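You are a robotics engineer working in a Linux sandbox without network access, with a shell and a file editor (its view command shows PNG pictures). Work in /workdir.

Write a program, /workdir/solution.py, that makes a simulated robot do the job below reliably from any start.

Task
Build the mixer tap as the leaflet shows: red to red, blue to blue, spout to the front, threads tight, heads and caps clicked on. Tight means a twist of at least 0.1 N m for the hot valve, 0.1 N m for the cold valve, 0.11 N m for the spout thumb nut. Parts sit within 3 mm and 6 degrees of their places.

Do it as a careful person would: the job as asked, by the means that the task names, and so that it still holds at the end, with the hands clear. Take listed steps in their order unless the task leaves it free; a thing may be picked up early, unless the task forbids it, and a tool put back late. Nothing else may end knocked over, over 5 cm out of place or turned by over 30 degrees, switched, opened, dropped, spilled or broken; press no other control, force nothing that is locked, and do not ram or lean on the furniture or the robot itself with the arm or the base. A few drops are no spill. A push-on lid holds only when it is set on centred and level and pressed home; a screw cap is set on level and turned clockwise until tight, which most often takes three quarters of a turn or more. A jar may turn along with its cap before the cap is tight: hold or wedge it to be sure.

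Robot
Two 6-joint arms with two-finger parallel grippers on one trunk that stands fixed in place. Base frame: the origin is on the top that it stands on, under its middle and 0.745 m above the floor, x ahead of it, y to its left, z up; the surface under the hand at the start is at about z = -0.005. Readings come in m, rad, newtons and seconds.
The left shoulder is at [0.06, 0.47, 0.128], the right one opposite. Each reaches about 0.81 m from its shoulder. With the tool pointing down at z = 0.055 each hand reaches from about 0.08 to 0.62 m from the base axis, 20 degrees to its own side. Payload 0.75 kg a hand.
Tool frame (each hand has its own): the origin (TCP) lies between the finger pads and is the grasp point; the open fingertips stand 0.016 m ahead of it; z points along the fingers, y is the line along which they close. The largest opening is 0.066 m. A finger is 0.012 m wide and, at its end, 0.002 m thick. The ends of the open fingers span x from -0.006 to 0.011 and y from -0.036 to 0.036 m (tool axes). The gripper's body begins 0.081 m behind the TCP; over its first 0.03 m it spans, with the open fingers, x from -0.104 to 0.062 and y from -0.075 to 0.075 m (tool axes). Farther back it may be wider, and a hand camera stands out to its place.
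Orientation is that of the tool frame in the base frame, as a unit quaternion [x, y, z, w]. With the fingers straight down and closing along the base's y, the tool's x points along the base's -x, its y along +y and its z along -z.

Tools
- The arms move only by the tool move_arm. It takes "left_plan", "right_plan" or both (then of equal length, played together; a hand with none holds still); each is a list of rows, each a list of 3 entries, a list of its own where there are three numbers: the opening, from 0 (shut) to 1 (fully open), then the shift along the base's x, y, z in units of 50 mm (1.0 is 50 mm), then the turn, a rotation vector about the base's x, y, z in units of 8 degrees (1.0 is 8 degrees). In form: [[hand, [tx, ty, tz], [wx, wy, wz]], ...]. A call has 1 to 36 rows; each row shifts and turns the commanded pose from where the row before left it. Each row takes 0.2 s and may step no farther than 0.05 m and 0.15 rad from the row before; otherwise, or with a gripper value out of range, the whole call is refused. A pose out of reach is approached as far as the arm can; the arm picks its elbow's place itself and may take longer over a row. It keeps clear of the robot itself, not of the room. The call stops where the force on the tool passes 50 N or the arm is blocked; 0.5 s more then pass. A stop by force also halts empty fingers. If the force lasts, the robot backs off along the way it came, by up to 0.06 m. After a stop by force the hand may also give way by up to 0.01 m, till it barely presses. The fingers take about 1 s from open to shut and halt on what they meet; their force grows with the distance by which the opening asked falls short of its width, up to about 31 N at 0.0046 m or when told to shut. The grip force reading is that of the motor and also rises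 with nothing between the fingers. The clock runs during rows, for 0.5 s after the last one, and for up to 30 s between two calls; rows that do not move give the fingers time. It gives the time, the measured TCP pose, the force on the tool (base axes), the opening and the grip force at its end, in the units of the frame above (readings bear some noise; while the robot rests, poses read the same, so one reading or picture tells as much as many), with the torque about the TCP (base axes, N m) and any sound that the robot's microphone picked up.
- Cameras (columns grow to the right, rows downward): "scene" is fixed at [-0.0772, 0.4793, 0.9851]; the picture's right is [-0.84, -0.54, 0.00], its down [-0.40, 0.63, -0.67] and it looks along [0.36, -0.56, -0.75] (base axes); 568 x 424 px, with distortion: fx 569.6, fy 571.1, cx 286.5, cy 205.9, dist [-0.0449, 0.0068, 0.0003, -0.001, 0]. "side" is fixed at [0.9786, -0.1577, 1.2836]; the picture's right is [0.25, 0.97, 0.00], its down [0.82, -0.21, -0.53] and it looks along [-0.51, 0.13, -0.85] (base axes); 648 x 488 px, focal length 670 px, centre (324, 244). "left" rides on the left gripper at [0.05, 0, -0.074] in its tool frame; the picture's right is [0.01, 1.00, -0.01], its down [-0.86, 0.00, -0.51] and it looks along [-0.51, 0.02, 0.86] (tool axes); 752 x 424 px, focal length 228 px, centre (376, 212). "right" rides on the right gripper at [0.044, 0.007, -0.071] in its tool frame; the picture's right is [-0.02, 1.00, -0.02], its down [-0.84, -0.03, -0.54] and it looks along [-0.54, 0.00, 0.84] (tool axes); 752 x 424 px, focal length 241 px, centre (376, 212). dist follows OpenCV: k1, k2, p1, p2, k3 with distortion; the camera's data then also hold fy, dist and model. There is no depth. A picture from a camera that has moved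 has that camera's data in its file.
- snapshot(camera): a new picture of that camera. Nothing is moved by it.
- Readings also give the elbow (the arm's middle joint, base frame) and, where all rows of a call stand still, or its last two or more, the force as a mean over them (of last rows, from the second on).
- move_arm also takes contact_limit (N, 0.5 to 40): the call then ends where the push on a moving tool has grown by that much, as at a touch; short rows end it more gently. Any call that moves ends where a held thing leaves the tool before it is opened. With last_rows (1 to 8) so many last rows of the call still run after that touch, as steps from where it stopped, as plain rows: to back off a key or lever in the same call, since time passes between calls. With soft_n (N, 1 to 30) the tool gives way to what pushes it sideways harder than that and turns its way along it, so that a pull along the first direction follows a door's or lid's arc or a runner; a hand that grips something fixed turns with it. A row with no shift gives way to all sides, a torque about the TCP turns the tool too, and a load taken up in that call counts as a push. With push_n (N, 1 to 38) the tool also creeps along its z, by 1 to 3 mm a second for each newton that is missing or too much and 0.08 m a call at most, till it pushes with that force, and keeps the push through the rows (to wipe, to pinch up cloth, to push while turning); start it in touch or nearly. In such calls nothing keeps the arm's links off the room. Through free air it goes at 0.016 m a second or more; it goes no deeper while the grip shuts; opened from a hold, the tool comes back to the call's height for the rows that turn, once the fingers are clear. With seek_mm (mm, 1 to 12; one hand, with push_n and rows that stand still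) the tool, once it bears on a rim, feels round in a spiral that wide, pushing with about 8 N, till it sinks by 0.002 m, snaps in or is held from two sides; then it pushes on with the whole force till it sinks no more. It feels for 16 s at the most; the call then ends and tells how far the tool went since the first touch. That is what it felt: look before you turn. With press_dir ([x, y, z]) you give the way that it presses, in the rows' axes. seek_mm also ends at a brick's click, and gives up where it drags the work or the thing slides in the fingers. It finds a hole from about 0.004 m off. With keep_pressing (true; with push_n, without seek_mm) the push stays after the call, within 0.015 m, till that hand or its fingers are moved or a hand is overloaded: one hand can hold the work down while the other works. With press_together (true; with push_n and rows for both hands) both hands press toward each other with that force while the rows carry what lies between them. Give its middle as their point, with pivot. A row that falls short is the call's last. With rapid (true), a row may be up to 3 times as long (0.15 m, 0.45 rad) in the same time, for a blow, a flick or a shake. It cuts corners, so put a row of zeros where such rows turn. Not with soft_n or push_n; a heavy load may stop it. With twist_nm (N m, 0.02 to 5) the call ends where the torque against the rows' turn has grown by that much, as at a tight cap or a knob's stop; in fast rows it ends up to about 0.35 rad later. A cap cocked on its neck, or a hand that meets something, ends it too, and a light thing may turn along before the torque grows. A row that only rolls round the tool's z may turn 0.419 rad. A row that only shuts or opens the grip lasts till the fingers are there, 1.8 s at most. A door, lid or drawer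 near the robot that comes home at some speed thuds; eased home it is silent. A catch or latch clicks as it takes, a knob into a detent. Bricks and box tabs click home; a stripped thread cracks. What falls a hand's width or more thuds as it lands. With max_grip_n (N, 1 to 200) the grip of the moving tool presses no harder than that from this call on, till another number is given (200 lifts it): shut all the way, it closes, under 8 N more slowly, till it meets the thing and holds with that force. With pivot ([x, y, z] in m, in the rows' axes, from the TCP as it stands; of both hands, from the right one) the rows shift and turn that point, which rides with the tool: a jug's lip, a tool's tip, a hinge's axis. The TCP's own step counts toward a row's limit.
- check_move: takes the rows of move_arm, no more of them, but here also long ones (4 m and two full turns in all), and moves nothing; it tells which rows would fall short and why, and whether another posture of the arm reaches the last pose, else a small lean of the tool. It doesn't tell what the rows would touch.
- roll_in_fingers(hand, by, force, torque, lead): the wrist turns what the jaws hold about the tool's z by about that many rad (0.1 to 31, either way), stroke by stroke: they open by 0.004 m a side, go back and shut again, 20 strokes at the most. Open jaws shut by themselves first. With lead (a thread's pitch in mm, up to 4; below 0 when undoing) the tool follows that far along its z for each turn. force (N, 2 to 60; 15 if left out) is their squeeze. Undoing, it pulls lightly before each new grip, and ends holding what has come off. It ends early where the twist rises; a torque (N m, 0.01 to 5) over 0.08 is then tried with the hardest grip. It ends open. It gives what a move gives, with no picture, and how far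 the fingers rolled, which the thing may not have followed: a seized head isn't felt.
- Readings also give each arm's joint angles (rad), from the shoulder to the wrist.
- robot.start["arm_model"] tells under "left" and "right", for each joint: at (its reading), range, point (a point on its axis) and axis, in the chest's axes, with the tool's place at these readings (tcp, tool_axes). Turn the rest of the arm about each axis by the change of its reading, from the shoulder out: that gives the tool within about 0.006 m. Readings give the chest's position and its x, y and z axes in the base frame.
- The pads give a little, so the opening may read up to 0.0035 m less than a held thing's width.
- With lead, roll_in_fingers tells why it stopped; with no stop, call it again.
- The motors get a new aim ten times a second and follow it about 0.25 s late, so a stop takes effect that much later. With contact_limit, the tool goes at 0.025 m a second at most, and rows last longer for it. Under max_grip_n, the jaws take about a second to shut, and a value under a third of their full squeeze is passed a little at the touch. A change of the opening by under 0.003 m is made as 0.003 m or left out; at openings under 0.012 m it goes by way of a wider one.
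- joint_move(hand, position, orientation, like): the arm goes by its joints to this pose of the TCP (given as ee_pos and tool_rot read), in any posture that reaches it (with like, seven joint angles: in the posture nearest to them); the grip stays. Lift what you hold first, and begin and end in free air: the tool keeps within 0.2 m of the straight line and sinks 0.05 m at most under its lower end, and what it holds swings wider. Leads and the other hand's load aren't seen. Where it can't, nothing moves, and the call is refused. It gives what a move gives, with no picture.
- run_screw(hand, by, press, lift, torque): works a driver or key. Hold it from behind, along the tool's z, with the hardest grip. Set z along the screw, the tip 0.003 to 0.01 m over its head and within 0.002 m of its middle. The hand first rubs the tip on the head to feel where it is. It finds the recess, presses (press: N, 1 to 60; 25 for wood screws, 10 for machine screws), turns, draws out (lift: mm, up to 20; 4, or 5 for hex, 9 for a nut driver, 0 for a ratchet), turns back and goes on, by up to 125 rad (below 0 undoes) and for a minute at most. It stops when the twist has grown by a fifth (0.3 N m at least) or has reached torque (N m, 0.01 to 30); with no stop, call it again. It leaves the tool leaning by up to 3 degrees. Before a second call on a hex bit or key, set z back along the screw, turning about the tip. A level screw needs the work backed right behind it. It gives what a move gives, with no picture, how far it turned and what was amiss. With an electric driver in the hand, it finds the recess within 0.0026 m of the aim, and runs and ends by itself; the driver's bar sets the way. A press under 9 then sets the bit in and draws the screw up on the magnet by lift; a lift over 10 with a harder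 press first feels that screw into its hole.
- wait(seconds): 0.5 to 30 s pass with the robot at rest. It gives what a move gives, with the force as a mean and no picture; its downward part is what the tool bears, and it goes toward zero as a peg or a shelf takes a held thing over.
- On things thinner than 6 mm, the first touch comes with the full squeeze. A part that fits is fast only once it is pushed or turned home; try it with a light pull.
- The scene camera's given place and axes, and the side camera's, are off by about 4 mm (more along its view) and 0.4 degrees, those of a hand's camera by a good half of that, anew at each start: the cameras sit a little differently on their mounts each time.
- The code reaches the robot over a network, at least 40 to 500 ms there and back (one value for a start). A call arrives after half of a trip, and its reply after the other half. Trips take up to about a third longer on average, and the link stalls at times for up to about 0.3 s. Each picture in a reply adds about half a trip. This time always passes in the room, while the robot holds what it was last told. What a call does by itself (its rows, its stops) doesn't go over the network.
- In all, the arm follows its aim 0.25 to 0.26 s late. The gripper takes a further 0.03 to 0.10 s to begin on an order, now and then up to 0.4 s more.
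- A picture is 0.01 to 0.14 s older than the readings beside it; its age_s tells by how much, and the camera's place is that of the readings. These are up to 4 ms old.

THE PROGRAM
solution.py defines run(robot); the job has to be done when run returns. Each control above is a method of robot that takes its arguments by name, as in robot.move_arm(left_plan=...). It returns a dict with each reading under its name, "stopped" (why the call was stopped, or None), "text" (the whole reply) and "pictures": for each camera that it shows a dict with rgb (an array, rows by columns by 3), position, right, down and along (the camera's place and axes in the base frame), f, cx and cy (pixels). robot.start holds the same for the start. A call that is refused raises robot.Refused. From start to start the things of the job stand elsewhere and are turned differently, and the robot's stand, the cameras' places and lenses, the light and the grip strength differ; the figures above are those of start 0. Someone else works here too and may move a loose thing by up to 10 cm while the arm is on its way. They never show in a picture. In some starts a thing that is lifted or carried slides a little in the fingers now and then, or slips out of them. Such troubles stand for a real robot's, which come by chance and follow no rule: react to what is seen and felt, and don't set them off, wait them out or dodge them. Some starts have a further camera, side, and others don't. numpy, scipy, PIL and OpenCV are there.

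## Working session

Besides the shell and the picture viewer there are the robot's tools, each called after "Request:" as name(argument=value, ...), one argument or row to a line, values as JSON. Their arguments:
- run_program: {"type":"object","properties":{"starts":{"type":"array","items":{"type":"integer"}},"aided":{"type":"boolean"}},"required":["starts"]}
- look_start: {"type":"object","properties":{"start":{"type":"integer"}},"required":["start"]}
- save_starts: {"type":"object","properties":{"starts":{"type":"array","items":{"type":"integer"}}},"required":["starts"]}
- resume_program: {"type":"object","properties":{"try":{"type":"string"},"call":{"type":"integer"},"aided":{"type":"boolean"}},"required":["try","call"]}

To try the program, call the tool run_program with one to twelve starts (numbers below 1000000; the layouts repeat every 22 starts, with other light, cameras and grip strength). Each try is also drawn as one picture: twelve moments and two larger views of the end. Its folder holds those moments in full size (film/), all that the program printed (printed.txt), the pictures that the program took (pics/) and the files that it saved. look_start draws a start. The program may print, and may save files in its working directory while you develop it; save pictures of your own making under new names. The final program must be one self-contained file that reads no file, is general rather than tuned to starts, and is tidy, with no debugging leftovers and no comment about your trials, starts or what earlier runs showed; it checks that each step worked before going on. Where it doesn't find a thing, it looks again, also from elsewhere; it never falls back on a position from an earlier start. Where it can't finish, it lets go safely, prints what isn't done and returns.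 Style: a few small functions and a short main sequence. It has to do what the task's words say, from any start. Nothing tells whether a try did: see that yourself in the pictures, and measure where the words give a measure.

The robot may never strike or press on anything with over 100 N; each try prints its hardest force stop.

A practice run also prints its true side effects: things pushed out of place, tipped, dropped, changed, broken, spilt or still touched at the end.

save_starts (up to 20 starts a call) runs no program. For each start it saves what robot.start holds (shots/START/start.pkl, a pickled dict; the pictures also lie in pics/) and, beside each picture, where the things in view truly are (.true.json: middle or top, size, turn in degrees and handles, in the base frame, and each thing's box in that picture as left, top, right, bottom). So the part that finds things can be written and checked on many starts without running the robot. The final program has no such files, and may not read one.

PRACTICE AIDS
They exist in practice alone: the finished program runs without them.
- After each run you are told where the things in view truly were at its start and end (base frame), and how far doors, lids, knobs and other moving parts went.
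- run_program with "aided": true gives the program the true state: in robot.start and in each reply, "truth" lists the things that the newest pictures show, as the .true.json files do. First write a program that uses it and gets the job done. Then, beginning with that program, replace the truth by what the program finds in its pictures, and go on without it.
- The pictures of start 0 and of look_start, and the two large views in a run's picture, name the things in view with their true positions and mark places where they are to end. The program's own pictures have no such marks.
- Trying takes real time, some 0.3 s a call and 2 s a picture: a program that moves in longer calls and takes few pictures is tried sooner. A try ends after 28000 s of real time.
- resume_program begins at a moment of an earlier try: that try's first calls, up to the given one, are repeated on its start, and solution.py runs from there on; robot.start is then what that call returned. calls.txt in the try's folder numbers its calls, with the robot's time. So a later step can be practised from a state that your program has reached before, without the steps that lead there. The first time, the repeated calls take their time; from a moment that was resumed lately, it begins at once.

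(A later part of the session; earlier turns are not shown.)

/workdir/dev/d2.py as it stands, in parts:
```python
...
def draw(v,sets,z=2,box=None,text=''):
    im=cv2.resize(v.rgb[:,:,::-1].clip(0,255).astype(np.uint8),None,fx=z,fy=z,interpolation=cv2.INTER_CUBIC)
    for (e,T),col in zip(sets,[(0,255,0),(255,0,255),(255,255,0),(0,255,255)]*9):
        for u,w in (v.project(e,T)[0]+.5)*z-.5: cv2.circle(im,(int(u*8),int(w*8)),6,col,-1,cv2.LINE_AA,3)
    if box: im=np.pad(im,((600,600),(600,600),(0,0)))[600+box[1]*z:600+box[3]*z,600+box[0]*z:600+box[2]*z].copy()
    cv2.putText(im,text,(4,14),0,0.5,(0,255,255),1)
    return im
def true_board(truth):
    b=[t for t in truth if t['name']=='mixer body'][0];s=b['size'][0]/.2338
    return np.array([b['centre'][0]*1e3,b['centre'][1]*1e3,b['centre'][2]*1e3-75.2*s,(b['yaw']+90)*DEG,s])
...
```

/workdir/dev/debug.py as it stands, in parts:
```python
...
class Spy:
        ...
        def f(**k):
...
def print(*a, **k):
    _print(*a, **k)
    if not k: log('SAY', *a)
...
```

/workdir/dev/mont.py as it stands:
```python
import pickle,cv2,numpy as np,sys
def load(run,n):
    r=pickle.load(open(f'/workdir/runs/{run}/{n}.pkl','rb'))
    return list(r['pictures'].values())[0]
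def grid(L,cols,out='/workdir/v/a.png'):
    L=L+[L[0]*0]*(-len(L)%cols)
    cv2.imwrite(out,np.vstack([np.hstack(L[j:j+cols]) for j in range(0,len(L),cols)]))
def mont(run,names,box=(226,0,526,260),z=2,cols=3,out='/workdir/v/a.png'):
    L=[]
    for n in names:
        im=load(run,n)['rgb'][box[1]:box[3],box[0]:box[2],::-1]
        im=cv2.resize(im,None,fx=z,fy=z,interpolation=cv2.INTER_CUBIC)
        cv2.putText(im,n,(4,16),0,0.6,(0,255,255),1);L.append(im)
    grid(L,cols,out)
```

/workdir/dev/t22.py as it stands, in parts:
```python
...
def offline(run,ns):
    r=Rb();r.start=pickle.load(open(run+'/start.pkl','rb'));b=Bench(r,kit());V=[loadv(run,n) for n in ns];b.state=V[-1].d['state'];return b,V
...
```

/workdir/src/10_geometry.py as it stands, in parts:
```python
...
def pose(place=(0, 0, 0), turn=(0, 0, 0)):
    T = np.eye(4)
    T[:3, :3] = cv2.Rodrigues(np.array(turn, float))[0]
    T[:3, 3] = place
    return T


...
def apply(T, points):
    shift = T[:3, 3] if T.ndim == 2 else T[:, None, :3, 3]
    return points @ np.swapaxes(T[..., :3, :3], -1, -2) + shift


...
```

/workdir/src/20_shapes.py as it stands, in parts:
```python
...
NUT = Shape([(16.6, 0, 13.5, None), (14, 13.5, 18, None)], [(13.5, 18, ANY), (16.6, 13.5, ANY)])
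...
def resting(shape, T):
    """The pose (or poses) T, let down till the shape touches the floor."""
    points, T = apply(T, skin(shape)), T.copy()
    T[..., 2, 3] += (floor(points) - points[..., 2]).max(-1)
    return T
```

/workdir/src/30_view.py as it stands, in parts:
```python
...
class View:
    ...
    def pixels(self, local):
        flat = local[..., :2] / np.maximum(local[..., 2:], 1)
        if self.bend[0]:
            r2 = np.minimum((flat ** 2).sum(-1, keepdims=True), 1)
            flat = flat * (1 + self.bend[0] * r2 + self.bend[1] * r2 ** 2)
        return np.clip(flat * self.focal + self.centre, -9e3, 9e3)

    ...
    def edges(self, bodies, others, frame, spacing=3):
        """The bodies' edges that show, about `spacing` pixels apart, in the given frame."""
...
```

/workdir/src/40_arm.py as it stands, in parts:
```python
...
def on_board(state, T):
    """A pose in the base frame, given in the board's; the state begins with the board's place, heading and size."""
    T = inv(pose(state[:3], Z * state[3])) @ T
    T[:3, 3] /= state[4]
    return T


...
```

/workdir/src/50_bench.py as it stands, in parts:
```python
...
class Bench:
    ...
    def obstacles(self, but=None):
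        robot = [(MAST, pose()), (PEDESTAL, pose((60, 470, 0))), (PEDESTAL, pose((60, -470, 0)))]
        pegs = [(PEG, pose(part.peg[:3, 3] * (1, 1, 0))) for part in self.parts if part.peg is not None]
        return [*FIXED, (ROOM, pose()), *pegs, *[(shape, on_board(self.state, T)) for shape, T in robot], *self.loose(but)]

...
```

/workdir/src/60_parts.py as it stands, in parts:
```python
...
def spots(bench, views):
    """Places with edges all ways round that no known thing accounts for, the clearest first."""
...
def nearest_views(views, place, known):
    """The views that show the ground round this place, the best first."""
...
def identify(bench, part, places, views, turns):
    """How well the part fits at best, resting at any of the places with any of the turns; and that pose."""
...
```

```bash
cd /workdir; cat src/70_work.py src/80_main.py
```

```text
# ---------------------------------------------------------------- choosing arm and grasp

def awkwardness(arm, T, rise, opening, bodies):
    """How badly the tool's pose T suits the arm, which comes down to it by `rise`; and the joint angles for it."""
    if T[2, 2] > 0.25:
        return np.inf, PARKED
    costs = []
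    for roll in (-1.5, 1.5):
        q = arm.solve(T, PARKED + np.eye(6)[3] * roll)
        both = np.array([q, arm.solve(pose(Z * rise) @ T, q)])
        beyond = np.maximum(LOWEST + (0, 0, 0.1, 0, 0, 0) - both, both - HIGHEST).clip(0).sum()
        straight = 30 * (0.5 - np.abs(both[:, 4])).clip(0).max() + 10 * max(1 - q[2], 0) ** 2
        costs.append((150 * beyond + straight + 0.15 * (q[3] ** 2 + q[5] ** 2), q))
    cost, q = min(costs, key=by_score)
    if cost > 60:
        return 10 * cost, q
    points = gripper(opening) / arm.bench.state[4]
    gaps, back = distance(apply(T, points) + np.outer((0, 19, 38), Z)[:, None], bodies).min(0), -points[:, 2]
    cost += sum(4 * np.exp(-(norm(q - failure) / 0.5) ** 2) for failure in arm.failures)
    cost += 0.3 * np.exp(-gaps / (1.5 + 0.03 * back)).clip(0, 100).sum() + (0.06 * back - gaps).clip(0).max()
    return cost + (lean(T @ arm.mount @ DOWN) / (55 * DEG)) ** 2, q


def stance(arm, part, T, in_hand, rise):
    """The best of the tool's poses round the axis of the part at T: its cost and joint angles."""
    bodies, options = arm.bench.obstacles(part), []
    for turn in [0] if part.shape.tubes or part.aside and lean(T) > 10 * DEG else range(0, 360, 15):
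        tool = T @ spin(Z, turn * DEG) @ inv(in_hand)
        if part.aside or abs(tool[2, 1]) < 0.75:
            cost, q = awkwardness(arm, tool, rise, part.gape, bodies)
            options.append((cost + 30 * tool[2, 1] ** 2 * (not part.aside), q))
    return min(options, key=by_score, default=(np.inf, PARKED))


def grasps(part):
    """Poses of the part in the fingers that are worth trying."""
    if part.aside:
        upright = spin(Y, -0.65 * min(lean(part.pose), 33 * DEG))  # so that the inner finger clears the peg
        return [pose((2.5, 0, -part.depth), Z * turn * DEG) @ DOWN @ upright @ pose(-part.handle) for turn in (-90, 90)]
    poses = [pose((2.5, 0, -part.depth), Y * tilt * DEG) @ DOWN @ pose(-part.handle, Z * turn * DEG)
             for tilt in range(-170, 181, 10) if abs(abs(tilt) - lean(part.pose) / DEG) < 55
             for turn in range(0, 360 if part.shape.tubes else 1, 15)]
    return [T for T in poses if distance(gripper(part.width + 16), [(Shape(tubes=part.shape.tubes), T)]).min() > 8]


def plan(bench, part, goal, rise):
    """The least awkward way to pick a part up and put it at the goal: cost, arm, grasp and the joint angles to pick with."""
    T, options = part.pose, [(np.inf, None, None, None)]
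    if not part.shape.tubes:
        T = T @ spin(Z, np.arctan2(T[2, 1], T[2, 0])) if lean(T) > 10 * DEG else pose(T[:3, 3])
    for arm, in_hand in product(bench.arms, grasps(part)):
        cost, q = stance(arm, part, T, in_hand, 30)
        cost += 6 * abs(lean(DOWN @ in_hand) - lean(T)) / part.depth ** 0.5
        if cost < min(options, key=by_score)[0]:
            options.append((cost + stance(arm, part, goal, in_hand, rise + 10)[0], arm, in_hand, q))
    return min(options, key=by_score)


def free_places(bench, part):
    """A few clear places to put a part down: between the arms, and to either side."""
    ground = np.mgrid[-330.0:130:10, -400:401:10, :1].reshape(3, -1).T
    ground[:, 2] = floor(ground)
    level = np.ptp(floor(ground[:, None] + RING[::9] * 35), axis=1) == 0
    room = distance(ground[:, None] + RING[::9] * 30 + Z * 30, bench.obstacles(part)).min(1)
    ground = ground[level & (room > 29)]
    return [ground[norm(ground - on_board(bench.state, pose(wish))[:3, 3], axis=1).argmin()]
            for wish in ((130, 0, 0), (350, 250, 0), (350, -250, 0))]


def route(bench, part):
    """Where to take a part next: to its seat or, if no one grasp serves for that, to a place to grip it anew."""
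    seat = pose(Z * part.proud) @ part.seat
    options = [(*plan(bench, part, seat, part.rise), seat, part.rise)]
    if options[0][0] > 20:
        for place, turn in product(free_places(bench, part), UPRIGHT + LYING[1::9] * bool(lean(part.pose) > 120 * DEG)):
            stop = resting(part.shape, pose(place) @ turn @ pose(-Z * part.hold))
            cost, *how = plan(bench, part, stop, 0)
            if cost + 10 < min(options, key=by_score)[0]:
                options.append((cost + 10 + plan(bench, replace(part, pose=stop), seat, part.rise)[0], *how, stop, 0))
    cost, *how = min(options, key=by_score)
    if cost > 150:
        part.pose = None
        raise Trouble("no hand can get at it")
    return how


# ---------------------------------------------------------------- handling the parts

def facing(T, like):
    """The pose T of a round part, spun about its axis to be most like another."""
    return T @ spin(Z, heading(inv(T) @ like))


def sight(arm, part, shifts, turn):
    """Looks at a part that the hand does not hold, and corrects its pose."""
    view, T, others = arm.look(), part.pose, arm.bench.obstacles(part)
    fits = [view.track([(part.shape, T)], others, T, doubt(T, shifts, [turn] * 3)) for _ in range(1 + int(turn))]
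    part.pose, _, quality = max(fits, key=itemgetter(2))
    if quality < max(0.42 - 0.07 * len(part.misses), 0.25):
        part.pose, part.misses = None, [*part.misses, apply(T, skin(part.shape).mean(0))]
        raise Trouble("it is not where it should be")


def approach(arm, part, in_hand, q, opening):
    """Brings the open fingers round a part."""
    def grasp():
        return (part.pose if part.shape.tubes else facing(part.pose, planned @ in_hand)) @ inv(in_hand)

    planned, turn = arm.tool(q), 1 + 2 * (lean(part.pose) > 10 * DEG)
    up = (Z - planned[:3, 1] * planned[2, 1]) / norm(planned[:2, 1])
    arm.bench.make_way(arm)
    arm.jaws = WIDE
    arm.travel(arm.reach(pose(Z * 20) @ planned @ pose(-Z * 35), q))
    sight(arm, part, (4, 4, 1), turn)
    arm.jaws = opening
    arm.glide(pose(up * 22) @ grasp())
    sight(arm, part, (1.5, 1.5, 0.7), turn / 2)
    arm.glide(pose(up * 8) @ grasp())
    if norm((arm.tool() - grasp())[:3, 3]) > 17:
        raise Trouble("something is in the hand's way")
    arm.creep(grasp()[:3, 3], 1, up)


def tip_up(bench, part):
    """Tips a seal up till it leans on its peg, which frees its wall; gripped across, it would squash once off the peg."""
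    def option(arm, T):
        (before, q), (after, _) = (awkwardness(arm, T @ step @ inv(across), 30, 52, bodies) for step in (pose(), way[-1]))
        return before + after + min(stance(arm, part, T @ way[-1], wall, 30)[0] for wall in grasps(part)), arm, q

    across, bodies = pose((2.5, 0, -3)) @ DOWN, bench.obstacles(part)
    way = [pose((-slide, 0, lift), -Y * angle * DEG) for angle, slide, lift in
           ((8, -0.3, 2.5), (16, 0.5, 5), (22, 2.3, 6), (25, 6.2, 5.5), (32, 8.5, 2.8), (32, 4.5, 1.8))]
    _, arm, q = min((option(arm, part.peg @ spin(Z, turn * DEG)) for arm in bench.arms for turn in range(0, 360, 15)), key=by_score)
    approach(arm, part, across, q, 52)
    arm.grip(0, max_grip_n=200)
    tool, start = arm.tool(), facing(part.peg, arm.tool() @ across)
    for step in way:
        arm.glide(start @ step @ inv(start) @ tool, free=False)
    part.pose = arm.tool() @ inv(tool) @ start
    withdraw(arm)
    sight(arm, part, (3, 3, 1.5), 7)


def pick(arm, part, in_hand):
    arm.grip(0, max_grip_n=200)
    if not arm.holds(part):
        raise Trouble("the fingers missed it")
    start = arm.tool()
    part.in_hand = inv(start) @ (part.pose if part.shape.tubes else facing(part.pose, start @ in_hand))
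    part.in_hand[1, 3] += apply(in_hand - part.in_hand, part.handle)[1]
    on_peg = part.lies_at(part.peg, 4)
    arm.load, arm.bench.sounds, part.pose, part.misses = part, "", None, []
    for _ in range(4 * on_peg):
        arm.inch(np.r_[0.6 * (start - arm.tool())[:2, 3], 3])
    arm.glide(pose(Z * 45) @ start, 6)


def inspect(arm, part, shift, turn, slides=(0, 3)):
    """Looks how the part sits in the fingers, where it may have slid."""
    def trial(slide):
        spread = doubt(part.in_hand, (shift + slide, 0.4, shift + slide), (turn + 3 * slide * bool(part.aside), turn + 3 * slide, turn))
        found, _, quality = view.track([(part.shape, T)], [], T @ pose(part.handle), spread)
        return quality - 0.03 * slide, inv(arm.tool()) @ found @ pose(-part.handle)

    if not arm.holds(part):
        raise Trouble("it left the fingers")
    view = arm.look()
    T = arm.tool() @ part.in_hand
    part.in_hand = max((0.3, part.in_hand), *map(trial, slides), key=by_score)[1]


def place(arm, part, goal, rise):
    """Carries the held part to the goal, the last `rise` of the way down by feel."""
    def over(height):
        return pose(Z * height) @ (goal if part.shape.tubes else facing(goal, planned @ part.in_hand)) @ inv(part.in_hand)

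    def down_to(height):
        return goal[:3, 3] + Z * height - arm.tool()[:3, :3] @ part.in_hand[:3, 3]

    inspect(arm, part, 1, 3)
    q = stance(arm, part, goal, part.in_hand, rise + 10)[1]
    planned = arm.tool(q)
    arm.travel(arm.reach(over(rise + 35), q))
    for offset in (0, *RING[::23] * 1.2):
        inspect(arm, part, 1, 2)
        arm.glide(over(rise + 14))
        arm.creep(down_to(rise + 6), 1.5)
        inspect(arm, part, 0.5, 1, [0])
        arm.creep(down_to(rise + 1) + offset, 0.5)
        arm.sink(down_to(0) + offset, 6)
        if arm.tool()[2, 3] < down_to(max(2.5, rise - 5) if rise else 8)[2]:
            part.pose, arm.load = arm.tool() @ part.in_hand, None
            withdraw(arm)
            return sight(arm, part, (2, 2, 3), 3)
        arm.glide(over(rise + 20), free=False)
    raise Trouble("it does not go in")


def withdraw(arm):
    arm.grip(min(WIDE, arm.opening + 16))
    arm.glide(pose(Z * 20) @ arm.tool() @ pose(-Z * 20), free=False)


def move(bench, part):
    """Brings a part one step nearer to its seat."""
    if part.pose is None:
        search(bench, part)
    elif part.aside and part.lies_at(part.peg, 4):
        tip_up(bench, part)
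    else:
        arm, in_hand, q, goal, rise = route(bench, part)
        approach(arm, part, in_hand, q, part.gape)
        pick(arm, part, in_hand)
        place(arm, part, goal, rise)


# ---------------------------------------------------------------- fastening

def hover(bench, part, height, roll, opening):
    """Brings the fingertips of the nearer arm down to a height on the axis of a part's seat."""
    T = pose(part.seat[:3, 3] + Z * height) @ DOWN
    arm = max(bench.arms, key=lambda arm: arm.solve(T, PARKED)[2])
    T = T @ spin(Z, roll - arm.solve(T, PARKED)[5])
    bench.make_way(arm)
    arm.jaws = opening
    arm.travel(arm.reach(pose(Z * (part.proud + 25)) @ T, PARKED))
    arm.look()
    descend(arm, T)
    return arm, T


def descend(arm, T):
    arm.glide(pose(Z * 7) @ T)
    if not arm.look().located:
        raise Trouble("the tap is not where it was")
    arm.creep(T[:3, 3], 1)


def bear_on(bench, part, opening, force):
    """Presses on a part till it snaps or the force is reached, and feels whether it is down on its seat."""
    top = skin(part.shape)[:, 2].max()
    arm, T = hover(bench, part, top + part.proud + 2, 0, opening)
    heard = bench.sounds.count("snap")
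    for _ in range(30):
        arm.nudge(-Z * 3)
        if bench.sounds.count("snap") > heard or arm.force[2] > force or norm(arm.force) > 45:
            break
    height = arm.tool()[2, 3] - top - part.seat[2, 3]
    arm.glide(pose(Z * 25) @ T, free=False)
    return height


def press(bench, part):
    height = bear_on(bench, part, max(part.width - 24, 6), 44)
    if "snap" not in bench.sounds.rpartition("pop")[2] or abs(height) > 3:
        raise Trouble("it did not click home")


def centre(bench, part):
    """Brings a seal over its collar by closing the fingers on the equally wide port below it, and presses it down."""
    for roll in (-0.8, 0.8):
        arm, _ = hover(bench, part, -2.5, roll, 54)
        arm.grip(0, max_grip_n=8)
        withdraw(arm)
    if abs(bear_on(bench, part, 30.5 * bench.state[4], 22)) > 2.5:
        raise Trouble("it is not down on the port")


def tighten(bench, part):
    """Screws a part in stroke by stroke, till two strokes running end well above the twist that counts as tight."""
    def turn(angle):
        arm.play([arm.aim + np.eye(6)[5] * angle * share / 3 for share in (1, 2, 3)])
        torques.append(arm.torque[2])
        return arm.torque[2] - np.median(torques)

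    arm, T = hover(bench, part, part.hold + 6, -2.5, part.width + 18)
    torques, tight = [], 0
    for _ in range(6):
        turn(0.06)  # with open fingers, this reads the wrist's own friction
    for stroke in range(18):
        descend(arm, T @ pose(Z * min(5 + stroke / 2, 8.5), Z * 0.36))
        start = arm.q
        arm.grip(0, max_grip_n=200)
        if not arm.holds(part):
            raise Trouble("it is not on its thread")
        tight = tight + 1 if any(turn(0.12 if tight else 0.28) > 0.18 for _ in range(15)) else 0
        arm.grip(part.width + 18)
        arm.follow(np.linspace(arm.q, arm.reach(pose(Z * 9) @ arm.tool(start), start), 17)[1:])
        if tight == 2:
            withdraw(arm)
            if bear_on(bench, part, 0, 18) > 2.8:
                raise Trouble("it jams above its seat")
            return
    raise Trouble("it does not get tight")


def bearing_of(arm, part):
    """Looks which way the seated spout points."""
    def likeness(angle):
        T = part.seat @ spin(Z, angle)
        edges = view.edges([(Shape(tubes=part.shape.tubes), T)], others, T)
        return view.scores(edges, T[None], 1)[0] * len(edges) ** 0.5

    view, others = arm.look(), arm.bench.obstacles(part)
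    angle = max(np.arange(-72, 72, 0.5) * DEG, key=likeness)
    if likeness(angle) < 4:
        raise Trouble("its tube is not to be seen")
    return angle


def swivel(bench, part):
    """Leads the spout to the front by its tube."""
    def option(arm, T, angle):
        (before, q), (after, _) = (awkwardness(arm, spin(Z, way) @ T, 40, 34, bench.obstacles(part)) for way in (angle, 0))
        return before + after, arm, q, T

    def over_tube(shares, angle):
        forks = [part.seat @ pose(BEND[1] + share * (BEND[2] - BEND[1]) - Z * 7, Z * turn) @ DOWN
                 for share in shares for turn in (0, np.pi)]
        _, arm, q, T = min((option(arm, T, angle) for arm in bench.arms for T in forks), key=by_score)
        bench.make_way(arm)
        arm.jaws = WIDE
        arm.travel(arm.reach(pose(Z * 45, Z * angle) @ T, q))
        return arm, T

    for _ in range(4):
        angle = bearing_of(over_tube([0.2], 0)[0], part)
        if abs(angle) < 2.7 * DEG:
            return
        part.pose = part.seat @ spin(Z, angle)
        arm, T = over_tube([0.2, 0.55, 0.9], angle)
        arm.jaws = 34
        descend(arm, spin(Z, angle) @ T)
        arm.grip(19)
        for way in np.linspace(angle, 0, int(abs(angle) / 0.15) + 3)[1:]:
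            arm.glide(spin(Z, way) @ T, free=False)
        arm.creep(T[:3, 3] + Y * np.sign(angle), 0.7)
        part.pose = part.seat
        withdraw(arm)
    raise Trouble("it does not point to the front")


# ---------------------------------------------------------------- the job

def recover(bench, part):
    """Frees the hands after a failed step, and looks what has become of the part; if still held, it is put down."""
    for arm in bench.arms_out():
        arm.failures.append(arm.q)
        arm.note_sag(0, 0.006)
        arm.jump(arm.q - arm.sag)
        if arm.load and arm.holds(part):
            stops = [resting(part.shape, pose(spot) @ turn) for spot in free_places(bench, part) for turn in UPRIGHT + LYING[1::9]]
            place(arm, part, min(stops, key=lambda T: stance(arm, part, T, part.in_hand, 10)[0] + 10 * lean(T)), 0)
        else:
            arm.load = None
            withdraw(arm)
            if part.pose is not None:
                arm.grip(WIDE)
                sight(arm, part, (3, 3, 3), 5)


def install(bench, part):
    """Fits one part, and begins anew from wherever it is when a step fails."""
    for arm in bench.arms:
        arm.failures = []
    for attempt in range(10):
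        try:
            if attempt:
                recover(bench, part)
            for _ in range(5):
                if part.lies_at(pose(Z * part.proud) @ part.seat, max(6, part.rise - 4)):
                    if part.fasten:
                        part.fasten(bench, part)
                    part.pose = part.seat
                    return True
                move(bench, part)
        except Trouble as trouble:
            print(f"{part.name}: {trouble}")
    return False


def run(robot):
    bench = Bench(robot, kit())
    take_stock(bench)
    left = [*bench.parts, bench.parts[-2]]  # the nut may drag the spout along
    while left and install(bench, left[0]):
        left.pop(0)
    bench.make_way()
    print("Not done: " + ", ".join(part.name for part in bench.parts if part in left) if left else "The tap is built.")
```

```bash
cd /workdir; cat dev/debug.py; cat dev/t22.py dev/t23.py; cat dev/g.sh dev/r.sh; cat dev/ed.py; ls runs | tail -12
```

```text
# ================= practice only
import pickle, time, traceback
np.set_printoptions(precision=1, suppress=True, linewidth=220)
_LOG = open('log.txt', 'w'); _T0 = time.time(); _N = dict(pic=0, call=0, t=0); _TRUTH = {}; _MOVES = []
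def log(*a): print('%4d %5.0fs' % (_N['call'], _N['t']), *a, file=_LOG, flush=True)
def P6(T): t = twist(T); return '[%.1f %.1f %.1f | %.1f %.1f %.1f]' % (*t[:3], *t[3:] / DEG)
def PA(T): return 'none' if T is None else '[%.1f %.1f %.1f lean %.1f to %.0f]' % (*T[:3, 3], lean(T) / DEG, np.arctan2(T[1, 2], T[0, 2]) / DEG)
_B=[]; _CK=open('ck.pkl','wb')
def resumed(robot, run, call):
    f=open('/workdir/runs/%s/ck.pkl'%run,'rb')
    while True:
        c=pickle.load(f)
        if c[0]==call: break
    b=Bench(robot,kit()); b.state,b.spread=c[1:3]; _N['call']=call
    for a,d in zip(b.arms,c[3]):
        vars(a).update(d); a.load=None if a.load is None else b.parts[a.load]
    for p,d in zip(b.parts,c[4]): p.pose,p.in_hand=d[:2]
    return b
class Spy:
    def __init__(s, r): s._r = r; s.start = r.start; s.Refused = r.Refused
    def __getattr__(s, n):
        def f(**k):
            if _B:
                b=_B[0]; pickle.dump((_N['call'], b.state, b.spread, [{k:(b.parts.index(v) if k=='load' and v else v) for k,v in vars(a).items() if k not in('bench','reply')} for a in b.arms], [(p.pose,p.in_hand,p.seat) for p in b.parts]), _CK); _CK.flush()
            _N['call'] += 1
            try: r = getattr(s._r, n)(**k)
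            except s.Refused as e: _N['call'] -= 1; log('REFUSED', n, e); raise
            odd = [l for l in r['text'].split('\n') if not l.startswith(('time_s', 'left_', 'right_', 'chest', 'left joints allow', 'right joints allow'))]
            _N['t'] = r.get('time_s', _N['t'])
            if (odd or r['stopped']) and n != 'snapshot' or 'heard' in r['text']: log('   !', n, odd)
            if n == 'snapshot': _TRUTH['t'] = r.get('truth'); _TRUTH['pic'] = r['pictures'][k['camera']]
            return r
        return f
def wrapm(cls, name):
    def deco(f):
        g = globals() if cls is None else None
        old = g[name] if g else getattr(cls, name)
        new = lambda *a, **k: f(old, *a, **k)
        if g: g[name] = new
        else: setattr(cls, name, new)
    return deco
@wrapm(View, 'track')
def _(old, v, b, o, T, S):
    r = old(v, b, o, T, S); v.info = (inv(T) @ r[0], r[2]); return r
@wrapm(Arm, 'look')
def _(old, a):
    v = old(a); _N['pic'] += 1; v.n = _N['pic']; v.truth = _TRUTH['t']
    pic = dict(_TRUTH['pic']); pic['rgb'] = cv2.imencode('.jpg', pic['rgb'][:, :, ::-1], [cv2.IMWRITE_JPEG_QUALITY, 98, cv2.IMWRITE_JPEG_SAMPLING_FACTOR, cv2.IMWRITE_JPEG_SAMPLING_FACTOR_444])[1]
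    pickle.dump(dict(pic=pic, T=v.T, clear=np.packbits(v.clear), located=v.located, truth=v.truth, state=a.bench.state.copy(), tool=a.tool(), arm=a.name, q=a.q,
                     opening=a.opening, poses=[p.pose for p in a.bench.parts]), open('v%03d.pkl' % v.n, 'wb'))
    log('  look', v.n, a.name, 'q %.2f' % v.info[1], P6(v.info[0]), 'tool', a.tool()[:3, 3])
    return v
_run = run
def run(robot):
    pickle.dump({k: v for k, v in robot.start.items() if k != 'pictures'}, open('start.pkl', 'wb'))
    try: _run(Spy(robot))
    except Exception: log('CRASH', traceback.format_exc())
    finally: pickle.dump(_MOVES, open('moves.pkl', 'wb')); log('END real %.0f s, cpu %.0f s' % (time.time() - _T0, time.process_time()))
def true_board(truth):
    b=[t for t in truth if t['name']=='mixer body'][0];s=b['size'][0]/.2338
    return np.array([b['centre'][0]*1e3,b['centre'][1]*1e3,b['centre'][2]*1e3-75.2*s,(b['yaw']+90)*DEG,s])
def tell(word):
    T = _TRUTH.get('t') or []
    if any(t['name'] == 'mixer body' for t in T): _TRUTH['b'] = true_board(T)
    for t in T:
        if t['name'].endswith(word) and 'b' in _TRUTH:
            c = on_board(_TRUTH['b'], pose(np.array(t['centre']) * 1e3))[:3, 3]
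            log('  TRUE', t['name'], c, 'foot %.1f' % (c[2] - t['size'][2] * 500 / _TRUTH['b'][4]), 'tilt', t['tilt'], 'yaw', t['yaw'], {k: v for k, v in t.items() if k not in ('name', 'centre', 'size', 'yaw', 'tilt', 'foot_top_z', 'box')})
@wrapm(View, 'track')
def _(old, v, *a):
    r = old(v, *a); _TRUTH['q0'] = _TRUTH.get('q', 0); _TRUTH['q'] = r[2]; _TRUTH.setdefault('qs', []).append(r[2]); return r
@wrapm(None, 'plan')
def _(old, *a):
    r = old(*a); _TRUTH.setdefault('costs', []).append(round(r[0], 1)); return r
@wrapm(None, 'route')
def _(old, b, p):
    t = time.time(); _TRUTH['costs'] = []; T = p.pose; r = old(b, p); log('PLAN', p.name, PA(T), 'cost', *_TRUTH['costs'], r[0].name, 'hand', PA(DOWN @ r[1]), 'q', r[2], 'to', PA(r[3]), '%.1fs' % (time.time() - t)); return r
def tel(part, label='TRUE'):
    T = _TRUTH.get('t') or []; tell('xx')
    if 'b' not in _TRUTH: return
    at = (part.seat if part.pose is None else part.pose)[:2, 3]; word = part.name.split()[-1]
    C = [(on_board(_TRUTH['b'], pose(np.array(t['centre']) * 1e3))[:3, 3], t) for t in T if t['name'].endswith(word) and (not part.colour or t['name'][:3] == part.name[:3])]
    if C:
        c, t = min(C, key=lambda c: norm(c[0][:2] - at)); log(label, part.name, c, 'foot %.1f' % (c[2] - t['size'][2] * 500 / _TRUTH['b'][4]), 'tilt', t['tilt'], 'yaw %.0f' % (t['yaw'] + 90 - _TRUTH['b'][3] / DEG))
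@wrapm(None, 'install')
def _(old, b, p):
    r = old(b, p); log('DONE' if r else 'FAILED', p.name); tel(p, 'FINAL'); return r
@wrapm(None, 'move')
def _(old, b, p):
    try: old(b, p)
    finally: tel(p)
@wrapm(None, 'identify')
def _(old, b, p, places, views, turns):
    t = time.time(); r = old(b, p, places, views, turns); log('IDENT', p.name, len(places), len(turns), '%.2f' % r[0], PA(r[1]), '%.0fs' % (time.time() - t)); return r
@wrapm(None, 'search')
def _(old, b, p):
    old(b, p); log('FOUND', p.name, PA(p.pose))
@wrapm(None, 'bear_on')
def _(old, b, p, *a):
    _TRUTH['f'] = 0; r = old(b, p, *a); log('PRESS', p.name, '%.1f' % r, 'F %.0f' % _TRUTH['f'], b.sounds); return r
@wrapm(None, 'bearing_of')
def _(old, a, p):
    r = old(a, p); log('BEARING %.1f' % (r / DEG)); tel(p); return r
_print = print
def print(*a, **k):
    _print(*a, **k)
    if not k: log('SAY', *a)
@wrapm(None, 'sight')
def _(old, a, p, *r):
    T = p.pose
    try: return old(a, p, *r)
    finally: log('  sight', PA(T), '->', PA(p.pose), 'q %.2f' % max(_TRUTH['qs'][-1 - int(r[1]):]), p.name); note(a, p, T if p.pose is None else p.pose)
def note(a, p, T):
    f = 'v%03d.pkl' % _N['pic']; d = pickle.load(open(f, 'rb')); d['poses'][a.bench.parts.index(p)] = T; pickle.dump(d, open(f, 'wb'))
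@wrapm(None, 'inspect')
def _(old, a, p, *r):
    T = p.in_hand
    try: return old(a, p, *r)
    finally:
        log('  inspect', PA(DOWN @ T), '->', PA(DOWN @ p.in_hand), 'q %.2f %.2f' % (_TRUTH['q0'], _TRUTH['q']), 'open %.1f' % a.opening, 'at', PA(a.tool() @ p.in_hand))
        note(a, p, a.tool() @ p.in_hand)
_TRAIL = []
@wrapm(Arm, 'nudge')
def _(old, a, *r, **k):
    q0, a0, l0 = a.q, a.aim, a.sag.copy(); x = old(a, *r, **k); _TRAIL.append(a.tool()[:3, 3]); _MOVES.append((a.side, _N['call'], q0, a0, a.aim, a.q, l0)); return x
@wrapm(Arm, 'creep')
def _(old, a, g, *r, **k):
    _TRAIL[:] = [a.tool()[:3, 3]]; x = old(a, g, *r, **k); log('  creep', ' | '.join('%.1f %.1f %.1f' % tuple(p - g) for p in _TRAIL)); return x
@wrapm(Arm, 'grip')
def _(old, a, *r, **k):
    old(a, *r, **k); log('  grip', '%.1f' % r[0], k, '-> %.1f' % a.opening, a.reply[a.name + '_gripper_force'], 'tool', a.tool()[:3, 3], 'scale %.3f' % a.bench.state[4])
@wrapm(Arm, 'sink')
def _(old, a, h, *r, **k):
    g = h; _TRAIL[:] = [a.tool()[:3, 3]]; x = old(a, h, *r, **k); log('  sink', ' | '.join('%.1f %.1f %.1f' % tuple(p - g) for p in _TRAIL)); return x
@wrapm(Bench, '__init__')
def _(old, b, *r):
    old(b, *r); _B[:] = [b]
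_ROLL = []; _K = open('k.txt', 'w')
@wrapm(Arm, 'play')
def _(old, a, aims, **k):
    d = aims[-1] - a.aim; old(a, aims, **k)
    _TRUTH['f'] = max(_TRUTH.get('f', 0), a.force[2]); print(a.side, *np.r_[a.q, a.aim, a.force, a.torque].round(5), file=_K, flush=True)
    if not d[:5].any() and d[5]: _ROLL.append('%.0f' % (100 * a.torque[2]))
    elif _ROLL: log('ROLL', ' '.join(_ROLL)); _ROLL.clear()
from d2 import *
np.set_printoptions(precision=0)
class Rb: pass
def offline(run,ns):
    r=Rb();r.start=pickle.load(open(run+'/start.pkl','rb'));b=Bench(r,kit());V=[loadv(run,n) for n in ns];b.state=V[-1].d['state'];return b,V
if __name__=='__main__':
  seen=set()
  for run in sorted(glob.glob('/workdir/runs/*'))[::-1]:
    s=run.split('start')[1]
    if s in seen or not glob.glob(run+'/v008.pkl') or not glob.glob(run+'/start.pkl'): continue
    try: b,V=offline(run,range(1,9))
    except Exception as e: continue
    if not V[-1].d['truth'] or V[-1].d['tool'][2,3]<150: continue
    seen.add(s)
    for p in b.parts: p.pose=p.peg
    tr={}
    for v in V:
        try: tb=true_board(v.d['truth'])
        except IndexError: pass
    for v in V:
        for t in v.d['truth']:
            c=on_board(tb,pose(np.array(t['centre'])*1e3))[:3,3]
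            if t['name'].split()[-1] in('shroud','valve','head','cap','nut'): tr[t['name']+('+' if 'shroud' in t['name'] and c[1]>0 else '')]=c
    P=spots(b,V);out=[]
    for n,c in sorted(tr.items()):
        d=norm(P[:,:2]-c[:2],axis=1);out.append('%d:%.0f'%(d.argmin(),d.min()) if d.min()<22 else 'MISS '+n)
    print(s,len(P),*out)
from t22 import *
seen=set()
for run in sorted(glob.glob('/workdir/runs/*'))[::-1]:
    s=run.split('start')[1]
    if s in seen or not glob.glob(run+'/v008.pkl') or not glob.glob(run+'/start.pkl') or int(s)%2!=int(sys.argv[1]): continue
    try: b,V=offline(run,range(1,9))
    except Exception as e: continue
    if not V[-1].d['truth'] or V[-1].d['tool'][2,3]<150: continue
    seen.add(s);t0=time.time()
    for p in b.parts: p.pose=p.peg
    for v in V:
        try: tb=true_board(v.d['truth'])
        except IndexError: pass
    tr=[(t['name'],on_board(tb,pose(np.array(t['centre'])*1e3))[:3,3]) for v in V for t in v.d['truth']]
    out=[]
    for p in sorted(b.parts, key=lambda part: (not part.colour, len(part.rests), -part.width)):
        if p.pose is None:
            P=spots(b,V);sc,p.pose=identify(b,p,P,V,p.rests)
            C=[c for n,c in tr if n.split()[-1]==p.name.split()[-1] and (not p.colour or n[:3]==p.name[:3])]
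            if p.pose is None or not C: out.append('NONE '+p.name);continue
            m=apply(p.pose,Z*skin(p.shape)[:,2].max()/2);e=min(norm((m-c)[:2]) for c in C);d=norm(P[:,:2]-m[:2],axis=1)
            out.append('%.2f(%d:%.0f)'%(sc,d.argmin(),d.min())+(' BAD %s %.0f'%(p.name,e) if e>6 else ''))
    print(s,*out,'%.0fs'%(time.time()-t0))
#!/bin/bash
# g.sh RUNPREFIX PATTERN [width]
for R in /workdir/runs/$1*; do echo "== $(basename $R)"; grep -E "$2|CRASH|Error" $R/log.txt | sed -E 's/^ *([0-9]+) +[0-9]+s/\1/; s/  */ /g; s/\{\}//' | cut -c1-${3:-170}; done
#!/bin/bash
# r.sh RUN FROM TO [pattern] [width]
awk -v a=$2 -v b=$3 '$1>=a && $1<=b' /workdir/runs/$1/log.txt | grep -E "${4:-.}" | sed -E 's/^ *([0-9]+) +[0-9]+s/\1/; s/  */ /g; s/\{\}//; s/(look [0-9]+ [a-z]+ q [0-9.]+) \[[^]]*\]/\1/' | cut -c1-${5:-260}
def sub(f,*pairs):
    f='/workdir/'+f; s=open(f).read()
    for a,b in zip(pairs[::2],pairs[1::2]):
        if isinstance(a,tuple):
            i=s.index(a[0]); j=s.index(a[1],i+1) if a[1] else len(s); s=s[:i]+b+s[j:]
        else:
            assert s.count(a)==1,(s.count(a),a); s=s.replace(a,b)
    open(f,'w').write(s)
039_start14
039_start15
039_start9
040_start1
040_start11
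040_start12
040_start14
040_start15
040_start17
041_start14
041_start17
042_start14
```

```bash
cd /workdir; cat dev/d2.py; cat > dev/t24.py <<'E'
# caches the coloured parts' poses for each layout
from t22 import *
seen=set();out={}
for run in sorted(glob.glob('/workdir/runs/*'))[::-1]:
    s=run.split('start')[1]
    if s in seen or not glob.glob(run+'/v008.pkl') or not glob.glob(run+'/start.pkl') or int(s)%2!=int(sys.argv[1]): continue
    try: b,V=offline(run,range(1,9))
    except Exception as e: continue
    if not V[-1].d['truth'] or V[-1].d['tool'][2,3]<150: continue
    seen.add(s)
    for p in b.parts: p.pose=p.peg
    for v in V:
        try: tb=true_board(v.d['truth'])
        except IndexError: pass
    tr=[(t['name'],on_board(tb,pose(np.array(t['centre'])*1e3))[:3,3]) for v in V for t in v.d['truth']]
    for p in sorted(b.parts, key=lambda part: (not part.colour, len(part.rests), -part.width)):
        if p.pose is None and p.colour:
            P=spots(b,V);sc,p.pose=identify(b,p,P,V,p.rests)
    out[s]=(run,[p.pose for p in b.parts],tr)
pickle.dump(out,open('stock%s.pkl'%sys.argv[1],'wb'))
E
cd dev; (python t24.py 0 & python t24.py 1; wait); ls -la stock*
```

```text
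import sys,pickle,glob,json,time
for f in sorted(glob.glob('/workdir/src/[1-9]*.py')): exec(compile(open(f).read(),f,'exec'))
from mont import grid
np.set_printoptions(precision=2,suppress=True,linewidth=200)
def draw(v,sets,z=2,box=None,text=''):
    im=cv2.resize(v.rgb[:,:,::-1].clip(0,255).astype(np.uint8),None,fx=z,fy=z,interpolation=cv2.INTER_CUBIC)
    for (e,T),col in zip(sets,[(0,255,0),(255,0,255),(255,255,0),(0,255,255)]*9):
        for u,w in (v.project(e,T)[0]+.5)*z-.5: cv2.circle(im,(int(u*8),int(w*8)),6,col,-1,cv2.LINE_AA,3)
    if box: im=np.pad(im,((600,600),(600,600),(0,0)))[600+box[1]*z:600+box[3]*z,600+box[0]*z:600+box[2]*z].copy()
    cv2.putText(im,text,(4,14),0,0.5,(0,255,255),1)
    return im
def true_board(truth):
    b=[t for t in truth if t['name']=='mixer body'][0];s=b['size'][0]/.2338
    return np.array([b['centre'][0]*1e3,b['centre'][1]*1e3,b['centre'][2]*1e3-75.2*s,(b['yaw']+90)*DEG,s])
def loadv(run,n):
    if not run.startswith('/'): run=sorted(glob.glob(f'/workdir/runs/*{run}'))[-1]
    d=pickle.load(open(f'{run}/v{n:03d}.pkl','rb'));pic=d['pic'];pic['rgb']=cv2.imdecode(pic['rgb'],1)[:,:,::-1]
    v=View(pic,d['T']);v.clear=np.unpackbits(d['clear'])[:v.clear.size].reshape(v.clear.shape);v.d=d;v.located=d['located'];v.n=n;return v
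-rw-r--r-- 1 agent agent 106327 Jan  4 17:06 stock0.pkl
-rw-r--r-- 1 agent agent  96099 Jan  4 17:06 stock1.pkl
```

```bash
cd /workdir/dev; cat > t25.py <<'E'
from t22 import *
D=pickle.load(open('stock%s.pkl'%sys.argv[1],'rb'));ims=[]
for s,(run,poses,tr) in D.items():
    b,V=offline(run,range(1,9))
    for p,T in zip(b.parts,poses): p.pose=T
    out=[]
    for p in (b.parts[4],b.parts[5],b.parts[12]):
        P=spots(b,V);C=[c for n,c in tr if n.split()[-1]==p.name.split()[-1]]
        R=[(*identify(b,p,P[i:i+1],V,p.rests),i) for i in range(len(P))]
        R=sorted([r for r in R if r[1] is not None],key=by_score,reverse=True)
        tag=lambda T:min(norm((T[:3,3]-c)[:2]) for c in C)<6
        out.append(p.name[-6:]+' '+' '.join('%s%.2f(#%d %.0f @%.0f,%.0f)'%('*' if tag(T) else '',sc,i,norm(P[i,:2]-T[:2,3]),*T[:2,3]) for sc,T,i in R[:3]))
        for sc,T,i in R[:1]:
            if not tag(T):
                for v in nearest_views(V,P[i],b.obstacles())[:2]:
                    u=v.pixels(apply(inv(v.T),T[:3,3])).astype(int)
                    ims.append(draw(v,[(v.edges([(p.shape,T)],b.obstacles(),T),T)],2,(u[0]-55,u[1]-55,u[0]+55,u[1]+55),'%s %s %.2f'%(s,p.name[-3:],sc)))
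        p.pose=[T for sc,T,i in R if tag(T)][0] if any(tag(T) for sc,T,i in R) else None
    print(s,' | '.join(out))
cv2.imwrite('../v/a%s.png'%sys.argv[1],grid(ims,6))
E
(python t25.py 0 & python t25.py 1; wait)
```

```text
17 shroud *0.86(#1 5 @-4,-210) *0.71(#0 6 @-12,169) 0.39(#10 25 @-54,-258) | shroud *0.69(#0 6 @-12,169) 0.42(#4 8 @115,-274) 0.39(#10 24 @-54,-258) | mb nut 0.61(#11 26 @-48,-260) *0.59(#3 3 @120,-267) 0.30(#0 7 @170,236)
15 shroud *0.76(#0 5 @33,-233) *0.70(#2 6 @76,163) 0.36(#6 11 @-98,24) | shroud *0.71(#1 6 @76,163) 0.38(#5 11 @-97,24) 0.37(#3 22 @101,-296) | mb nut *0.51(#1 8 @93,-298) *0.51(#2 30 @93,-298) 0.49(#4 25 @-77,-2)
11 shroud *0.82(#1 10 @63,171) *0.72(#0 7 @-40,-175) 0.33(#14 17 @-107,239) | shroud *0.72(#0 7 @-40,-175) 0.34(#14 18 @-107,239) 0.31(#11 21 @-93,-342) | mb nut 0.53(#1 18 @-99,52) 0.52(#12 20 @-88,-343) 0.51(#2 29 @-87,-343)
1 shroud *0.84(#2 9 @2,171) *0.83(#3 12 @2,171) *0.67(#1 2 @-23,-167) | shroud *0.67(#1 2 @-23,-167) 0.40(#0 12 @-103,-286) 0.37(#3 13 @89,-319) | mb nut *0.56(#0 8 @-106,-279) 0.32(#9 17 @-26,290) 0.32(#3 25 @-101,-24)
9 shroud *0.83(#1 3 @4,193) *0.75(#0 10 @-23,-183) 0.58(#6 26 @-49,-263) | shroud *0.75(#0 10 @-23,-183) 0.60(#7 34 @-52,-264) 0.59(#5 27 @-49,-263) | mb nut 0.73(#4 25 @-47,-263) 0.72(#6 29 @-48,-260) *0.52(#0 12 @-80,-341)
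5 shroud *0.83(#0 14 @-44,-154) *0.81(#1 6 @26,169) 0.36(#4 18 @39,-252) | shroud *0.82(#0 6 @26,169) 0.36(#3 18 @40,-252) 0.30(#1 13 @-53,170) | mb nut *0.51(#2 11 @31,-253) 0.37(#6 11 @-75,44) 0.36(#0 8 @-59,184)
3 shroud *0.88(#0 5 @-13,-198) *0.73(#1 17 @-38,215) 0.59(#4 27 @-100,-105) | shroud *0.73(#0 17 @-38,215) 0.53(#3 25 @-98,-103) 0.37(#13 27 @-58,-254) | mb nut 0.83(#2 25 @-102,-103) *0.69(#0 9 @-37,-335) 0.24(#3 8 @138,-288)
7 shroud *0.78(#1 8 @-12,-209) *0.76(#0 9 @-49,162) 0.40(#9 23 @-30,226) | shroud *0.75(#0 9 @-49,162) 0.38(#8 23 @-30,226) 0.35(#1 11 @-133,-226) | mb nut 0.58(#1 30 @-51,-260) *0.54(#0 2 @-125,-231) 0.42(#3 15 @-100,38)
13 shroud *0.80(#0 8 @-19,226) *0.69(#1 9 @83,150) 0.56(#13 24 @-51,-249) | shroud *0.69(#0 9 @83,150) 0.55(#12 24 @-51,-249) 0.32(#2 13 @72,-139) | mb nut 0.52(#0 28 @-101,25) 0.47(#12 27 @-51,-252) 0.39(#2 3 @141,-254)
14 shroud *0.75(#0 6 @-26,-197) *0.74(#1 10 @73,195) 0.37(#3 6 @-110,-253) | shroud *0.74(#0 10 @73,195) 0.37(#2 6 @-110,-253) 0.36(#7 26 @-51,-257) | mb nut *0.65(#1 9 @-116,-254) *0.50(#0 13 @-116,-254) 0.40(#8 25 @-52,-256)
12 shroud *0.76(#0 6 @6,-184) *0.75(#1 13 @6,-184) *0.75(#3 11 @95,-158) | shroud *0.75(#1 11 @95,-158) *0.75(#2 10 @95,-158) 0.40(#10 21 @-55,225) | mb nut *0.55(#0 12 @-57,-142) 0.41(#1 19 @-109,-25) 0.21(#7 24 @48,-148)
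10 shroud *0.78(#0 4 @21,217) *0.70(#1 3 @15,-149) 0.32(#10 14 @35,-292) | shroud *0.70(#0 3 @15,-149) 0.31(#9 14 @35,-292) 0.30(#3 1 @-95,-50) | mb nut 0.55(#2 7 @-99,-44) 0.55(#7 17 @-99,-44) *0.46(#8 9 @26,-299)
4 shroud *0.85(#1 13 @-18,-205) *0.83(#2 6 @-18,-205) *0.71(#0 5 @-20,172) | shroud *0.71(#0 5 @-20,172) 0.42(#3 27 @-120,250) 0.38(#8 24 @-54,-257) | mb nut 0.69(#9 26 @-49,-260) *0.64(#1 11 @-53,-341) 0.30(#0 10 @204,255)
2 shroud *0.76(#1 7 @83,122) *0.68(#0 4 @-26,-159) 0.51(#4 26 @-52,-262) | shroud *0.68(#0 4 @-26,-159) 0.48(#3 25 @-51,-262) 0.33(#1 8 @44,-271) | mb nut 0.66(#2 25 @-49,-261) *0.53(#0 3 @45,-265) 0.44(#5 23 @-86,38)
0 shroud *0.73(#1 5 @52,-157) *0.72(#0 5 @-38,-194) 0.39(#3 15 @83,-275) | shroud *0.71(#0 5 @-38,-194) 0.38(#2 15 @83,-275) 0.36(#6 4 @106,-327) | mb nut 0.62(#11 25 @-48,-262) *0.53(#1 7 @91,-272) 0.51(#0 16 @-99,50)
8 shroud *0.85(#1 9 @-5,-185) *0.71(#0 7 @-6,172) 0.36(#3 12 @56,-321) | shroud *0.72(#0 7 @-6,172) 0.38(#2 13 @56,-321) 0.24(#3 8 @-106,34) | mb nut 0.26(#6 11 @80,-139) 0.19(#11 24 @76,-250) 0.18(#5 23 @62,106)
6 shroud *0.81(#2 12 @85,-156) *0.79(#3 15 @85,-156) *0.77(#0 13 @103,225) | shroud *0.78(#0 12 @104,225) 0.38(#1 5 @106,-245) 0.34(#9 22 @-156,192) | mb nut *0.54(#0 12 @110,-252) 0.51(#1 14 @-105,47) 0.21(#11 14 @-154,161)
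18 shroud *0.89(#1 17 @7,154) 0.76(#9 21 @-49,-249) *0.73(#3 6 @65,129) | shroud 0.77(#9 21 @-50,-249) *0.74(#2 7 @65,129) 0.42(#0 4 @74,-256) | mb nut *0.70(#0 7 @83,-260) 0.48(#2 15 @-74,54) 0.42(#11 7 @-57,-231)
16 shroud *0.84(#0 15 @16,165) *0.69(#1 7 @85,177) 0.36(#3 4 @71,-298) | shroud *0.68(#0 7 @85,177) 0.34(#9 15 @-156,257) 0.33(#2 4 @71,-298) | mb nut 0.48(#3 15 @-94,23) 0.46(#4 13 @-87,-48) 0.46(#9 21 @-158,262)Traceback (most recent call last):
  File "/workdir/dev/t25.py", line 20, in <module>
    cv2.imwrite('../v/a%s.png'%sys.argv[1],grid(ims,6))
    ~~~~~~~~~~~^^^^^^^^^^^^^^^^^^^^^^^^^^^^^^^^^^^^^^^^
cv2.error: OpenCV(4.12.0) /io/opencv/modules/imgcodecs/src/loadsave.cpp:1146: error: (-215:Assertion failed) !_img.empty() in function 'imwrite'

Traceback (most recent call last):
  File "/workdir/dev/t25.py", line 20, in <module>
    cv2.imwrite('../v/a%s.png'%sys.argv[1],grid(ims,6))
    ~~~~~~~~~~~^^^^^^^^^^^^^^^^^^^^^^^^^^^^^^^^^^^^^^^^
cv2.error: OpenCV(4.12.0) /io/opencv/modules/imgcodecs/src/loadsave.cpp:1146: error: (-215:Assertion failed) !_img.empty() in function 'imwrite'
```

```bash
cd /workdir/dev; cat mont.py; cat > t26.py <<'E'
from t22 import *
D={**pickle.load(open('stock0.pkl','rb')),**pickle.load(open('stock1.pkl','rb'))};ims=[]
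for s,(run,poses,tr) in sorted(D.items(),key=lambda a:int(a[0])):
    b,V=offline(run,range(1,9))
    for p,T in zip(b.parts,poses): p.pose=T
    C=[c for n,c in tr if n.endswith('nut')]
    T=resting(NUT,pose(C[-1]));print(s,C[0],C[-1])
    for v in nearest_views(V,C[-1],b.obstacles())[:2]:
        u=v.pixels(apply(inv(v.T),T[:3,3]+Z*9)).astype(int)
        ims.append(draw(v,[(v.edges([(NUT,T)],b.obstacles(),T,9),T)],2,(u[0]-40,u[1]-40,u[0]+40,u[1]+40),'%s v%d'%(s,v.n)))
grid(ims,8,'../v/a.png')
E
python t26.py
```

```text
import pickle,cv2,numpy as np,sys
def load(run,n):
    r=pickle.load(open(f'/workdir/runs/{run}/{n}.pkl','rb'))
    return list(r['pictures'].values())[0]
def grid(L,cols,out='/workdir/v/a.png'):
    L=L+[L[0]*0]*(-len(L)%cols)
    cv2.imwrite(out,np.vstack([np.hstack(L[j:j+cols]) for j in range(0,len(L),cols)]))
def mont(run,names,box=(226,0,526,260),z=2,cols=3,out='/workdir/v/a.png'):
    L=[]
    for n in names:
        im=load(run,n)['rgb'][box[1]:box[3],box[0]:box[2],::-1]
        im=cv2.resize(im,None,fx=z,fy=z,interpolation=cv2.INTER_CUBIC)
        cv2.putText(im,n,(4,16),0,0.6,(0,255,255),1);L.append(im)
    grid(L,cols,out)
0 [  91. -271.    9.] [  91. -271.    9.]
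1 [-109. -278.    9.] [-109. -278.    9.]
2 [  46. -265.   10.] [  46. -265.   10.]
3 [ -38. -334.   -3.] [ -38. -334.   -3.]
4 [ -53. -339.   -3.] [ -53. -339.   -3.]
5 [  32. -252.    9.] [  32. -252.    9.]
6 [ 108. -251.    9.] [ 108. -251.    9.]
7 [-125. -231.    9.] [-125. -231.    9.]
8 [-133. -207.    9.] [-133. -207.    9.]
9 [ -83. -339.   -3.] [ -83. -339.   -3.]
10 [  25. -298.    9.] [  25. -298.    9.]
11 [ 106. -244.   10.] [ 106. -244.   10.]
12 [ -57. -142.   10.] [ -57. -142.   10.]
13 [ 148. -256.    2.] [ 148. -256.    2.]
14 [-116. -254.   10.] [-116. -254.   10.]
15 [  92. -298.    9.] [  92. -298.    9.]
16 [  80. -324.   -3.] [  80. -324.   -3.]
17 [ 118. -267.    9.] [ 118. -267.    9.]
18 [  83. -259.    9.] [  83. -259.    9.]
```

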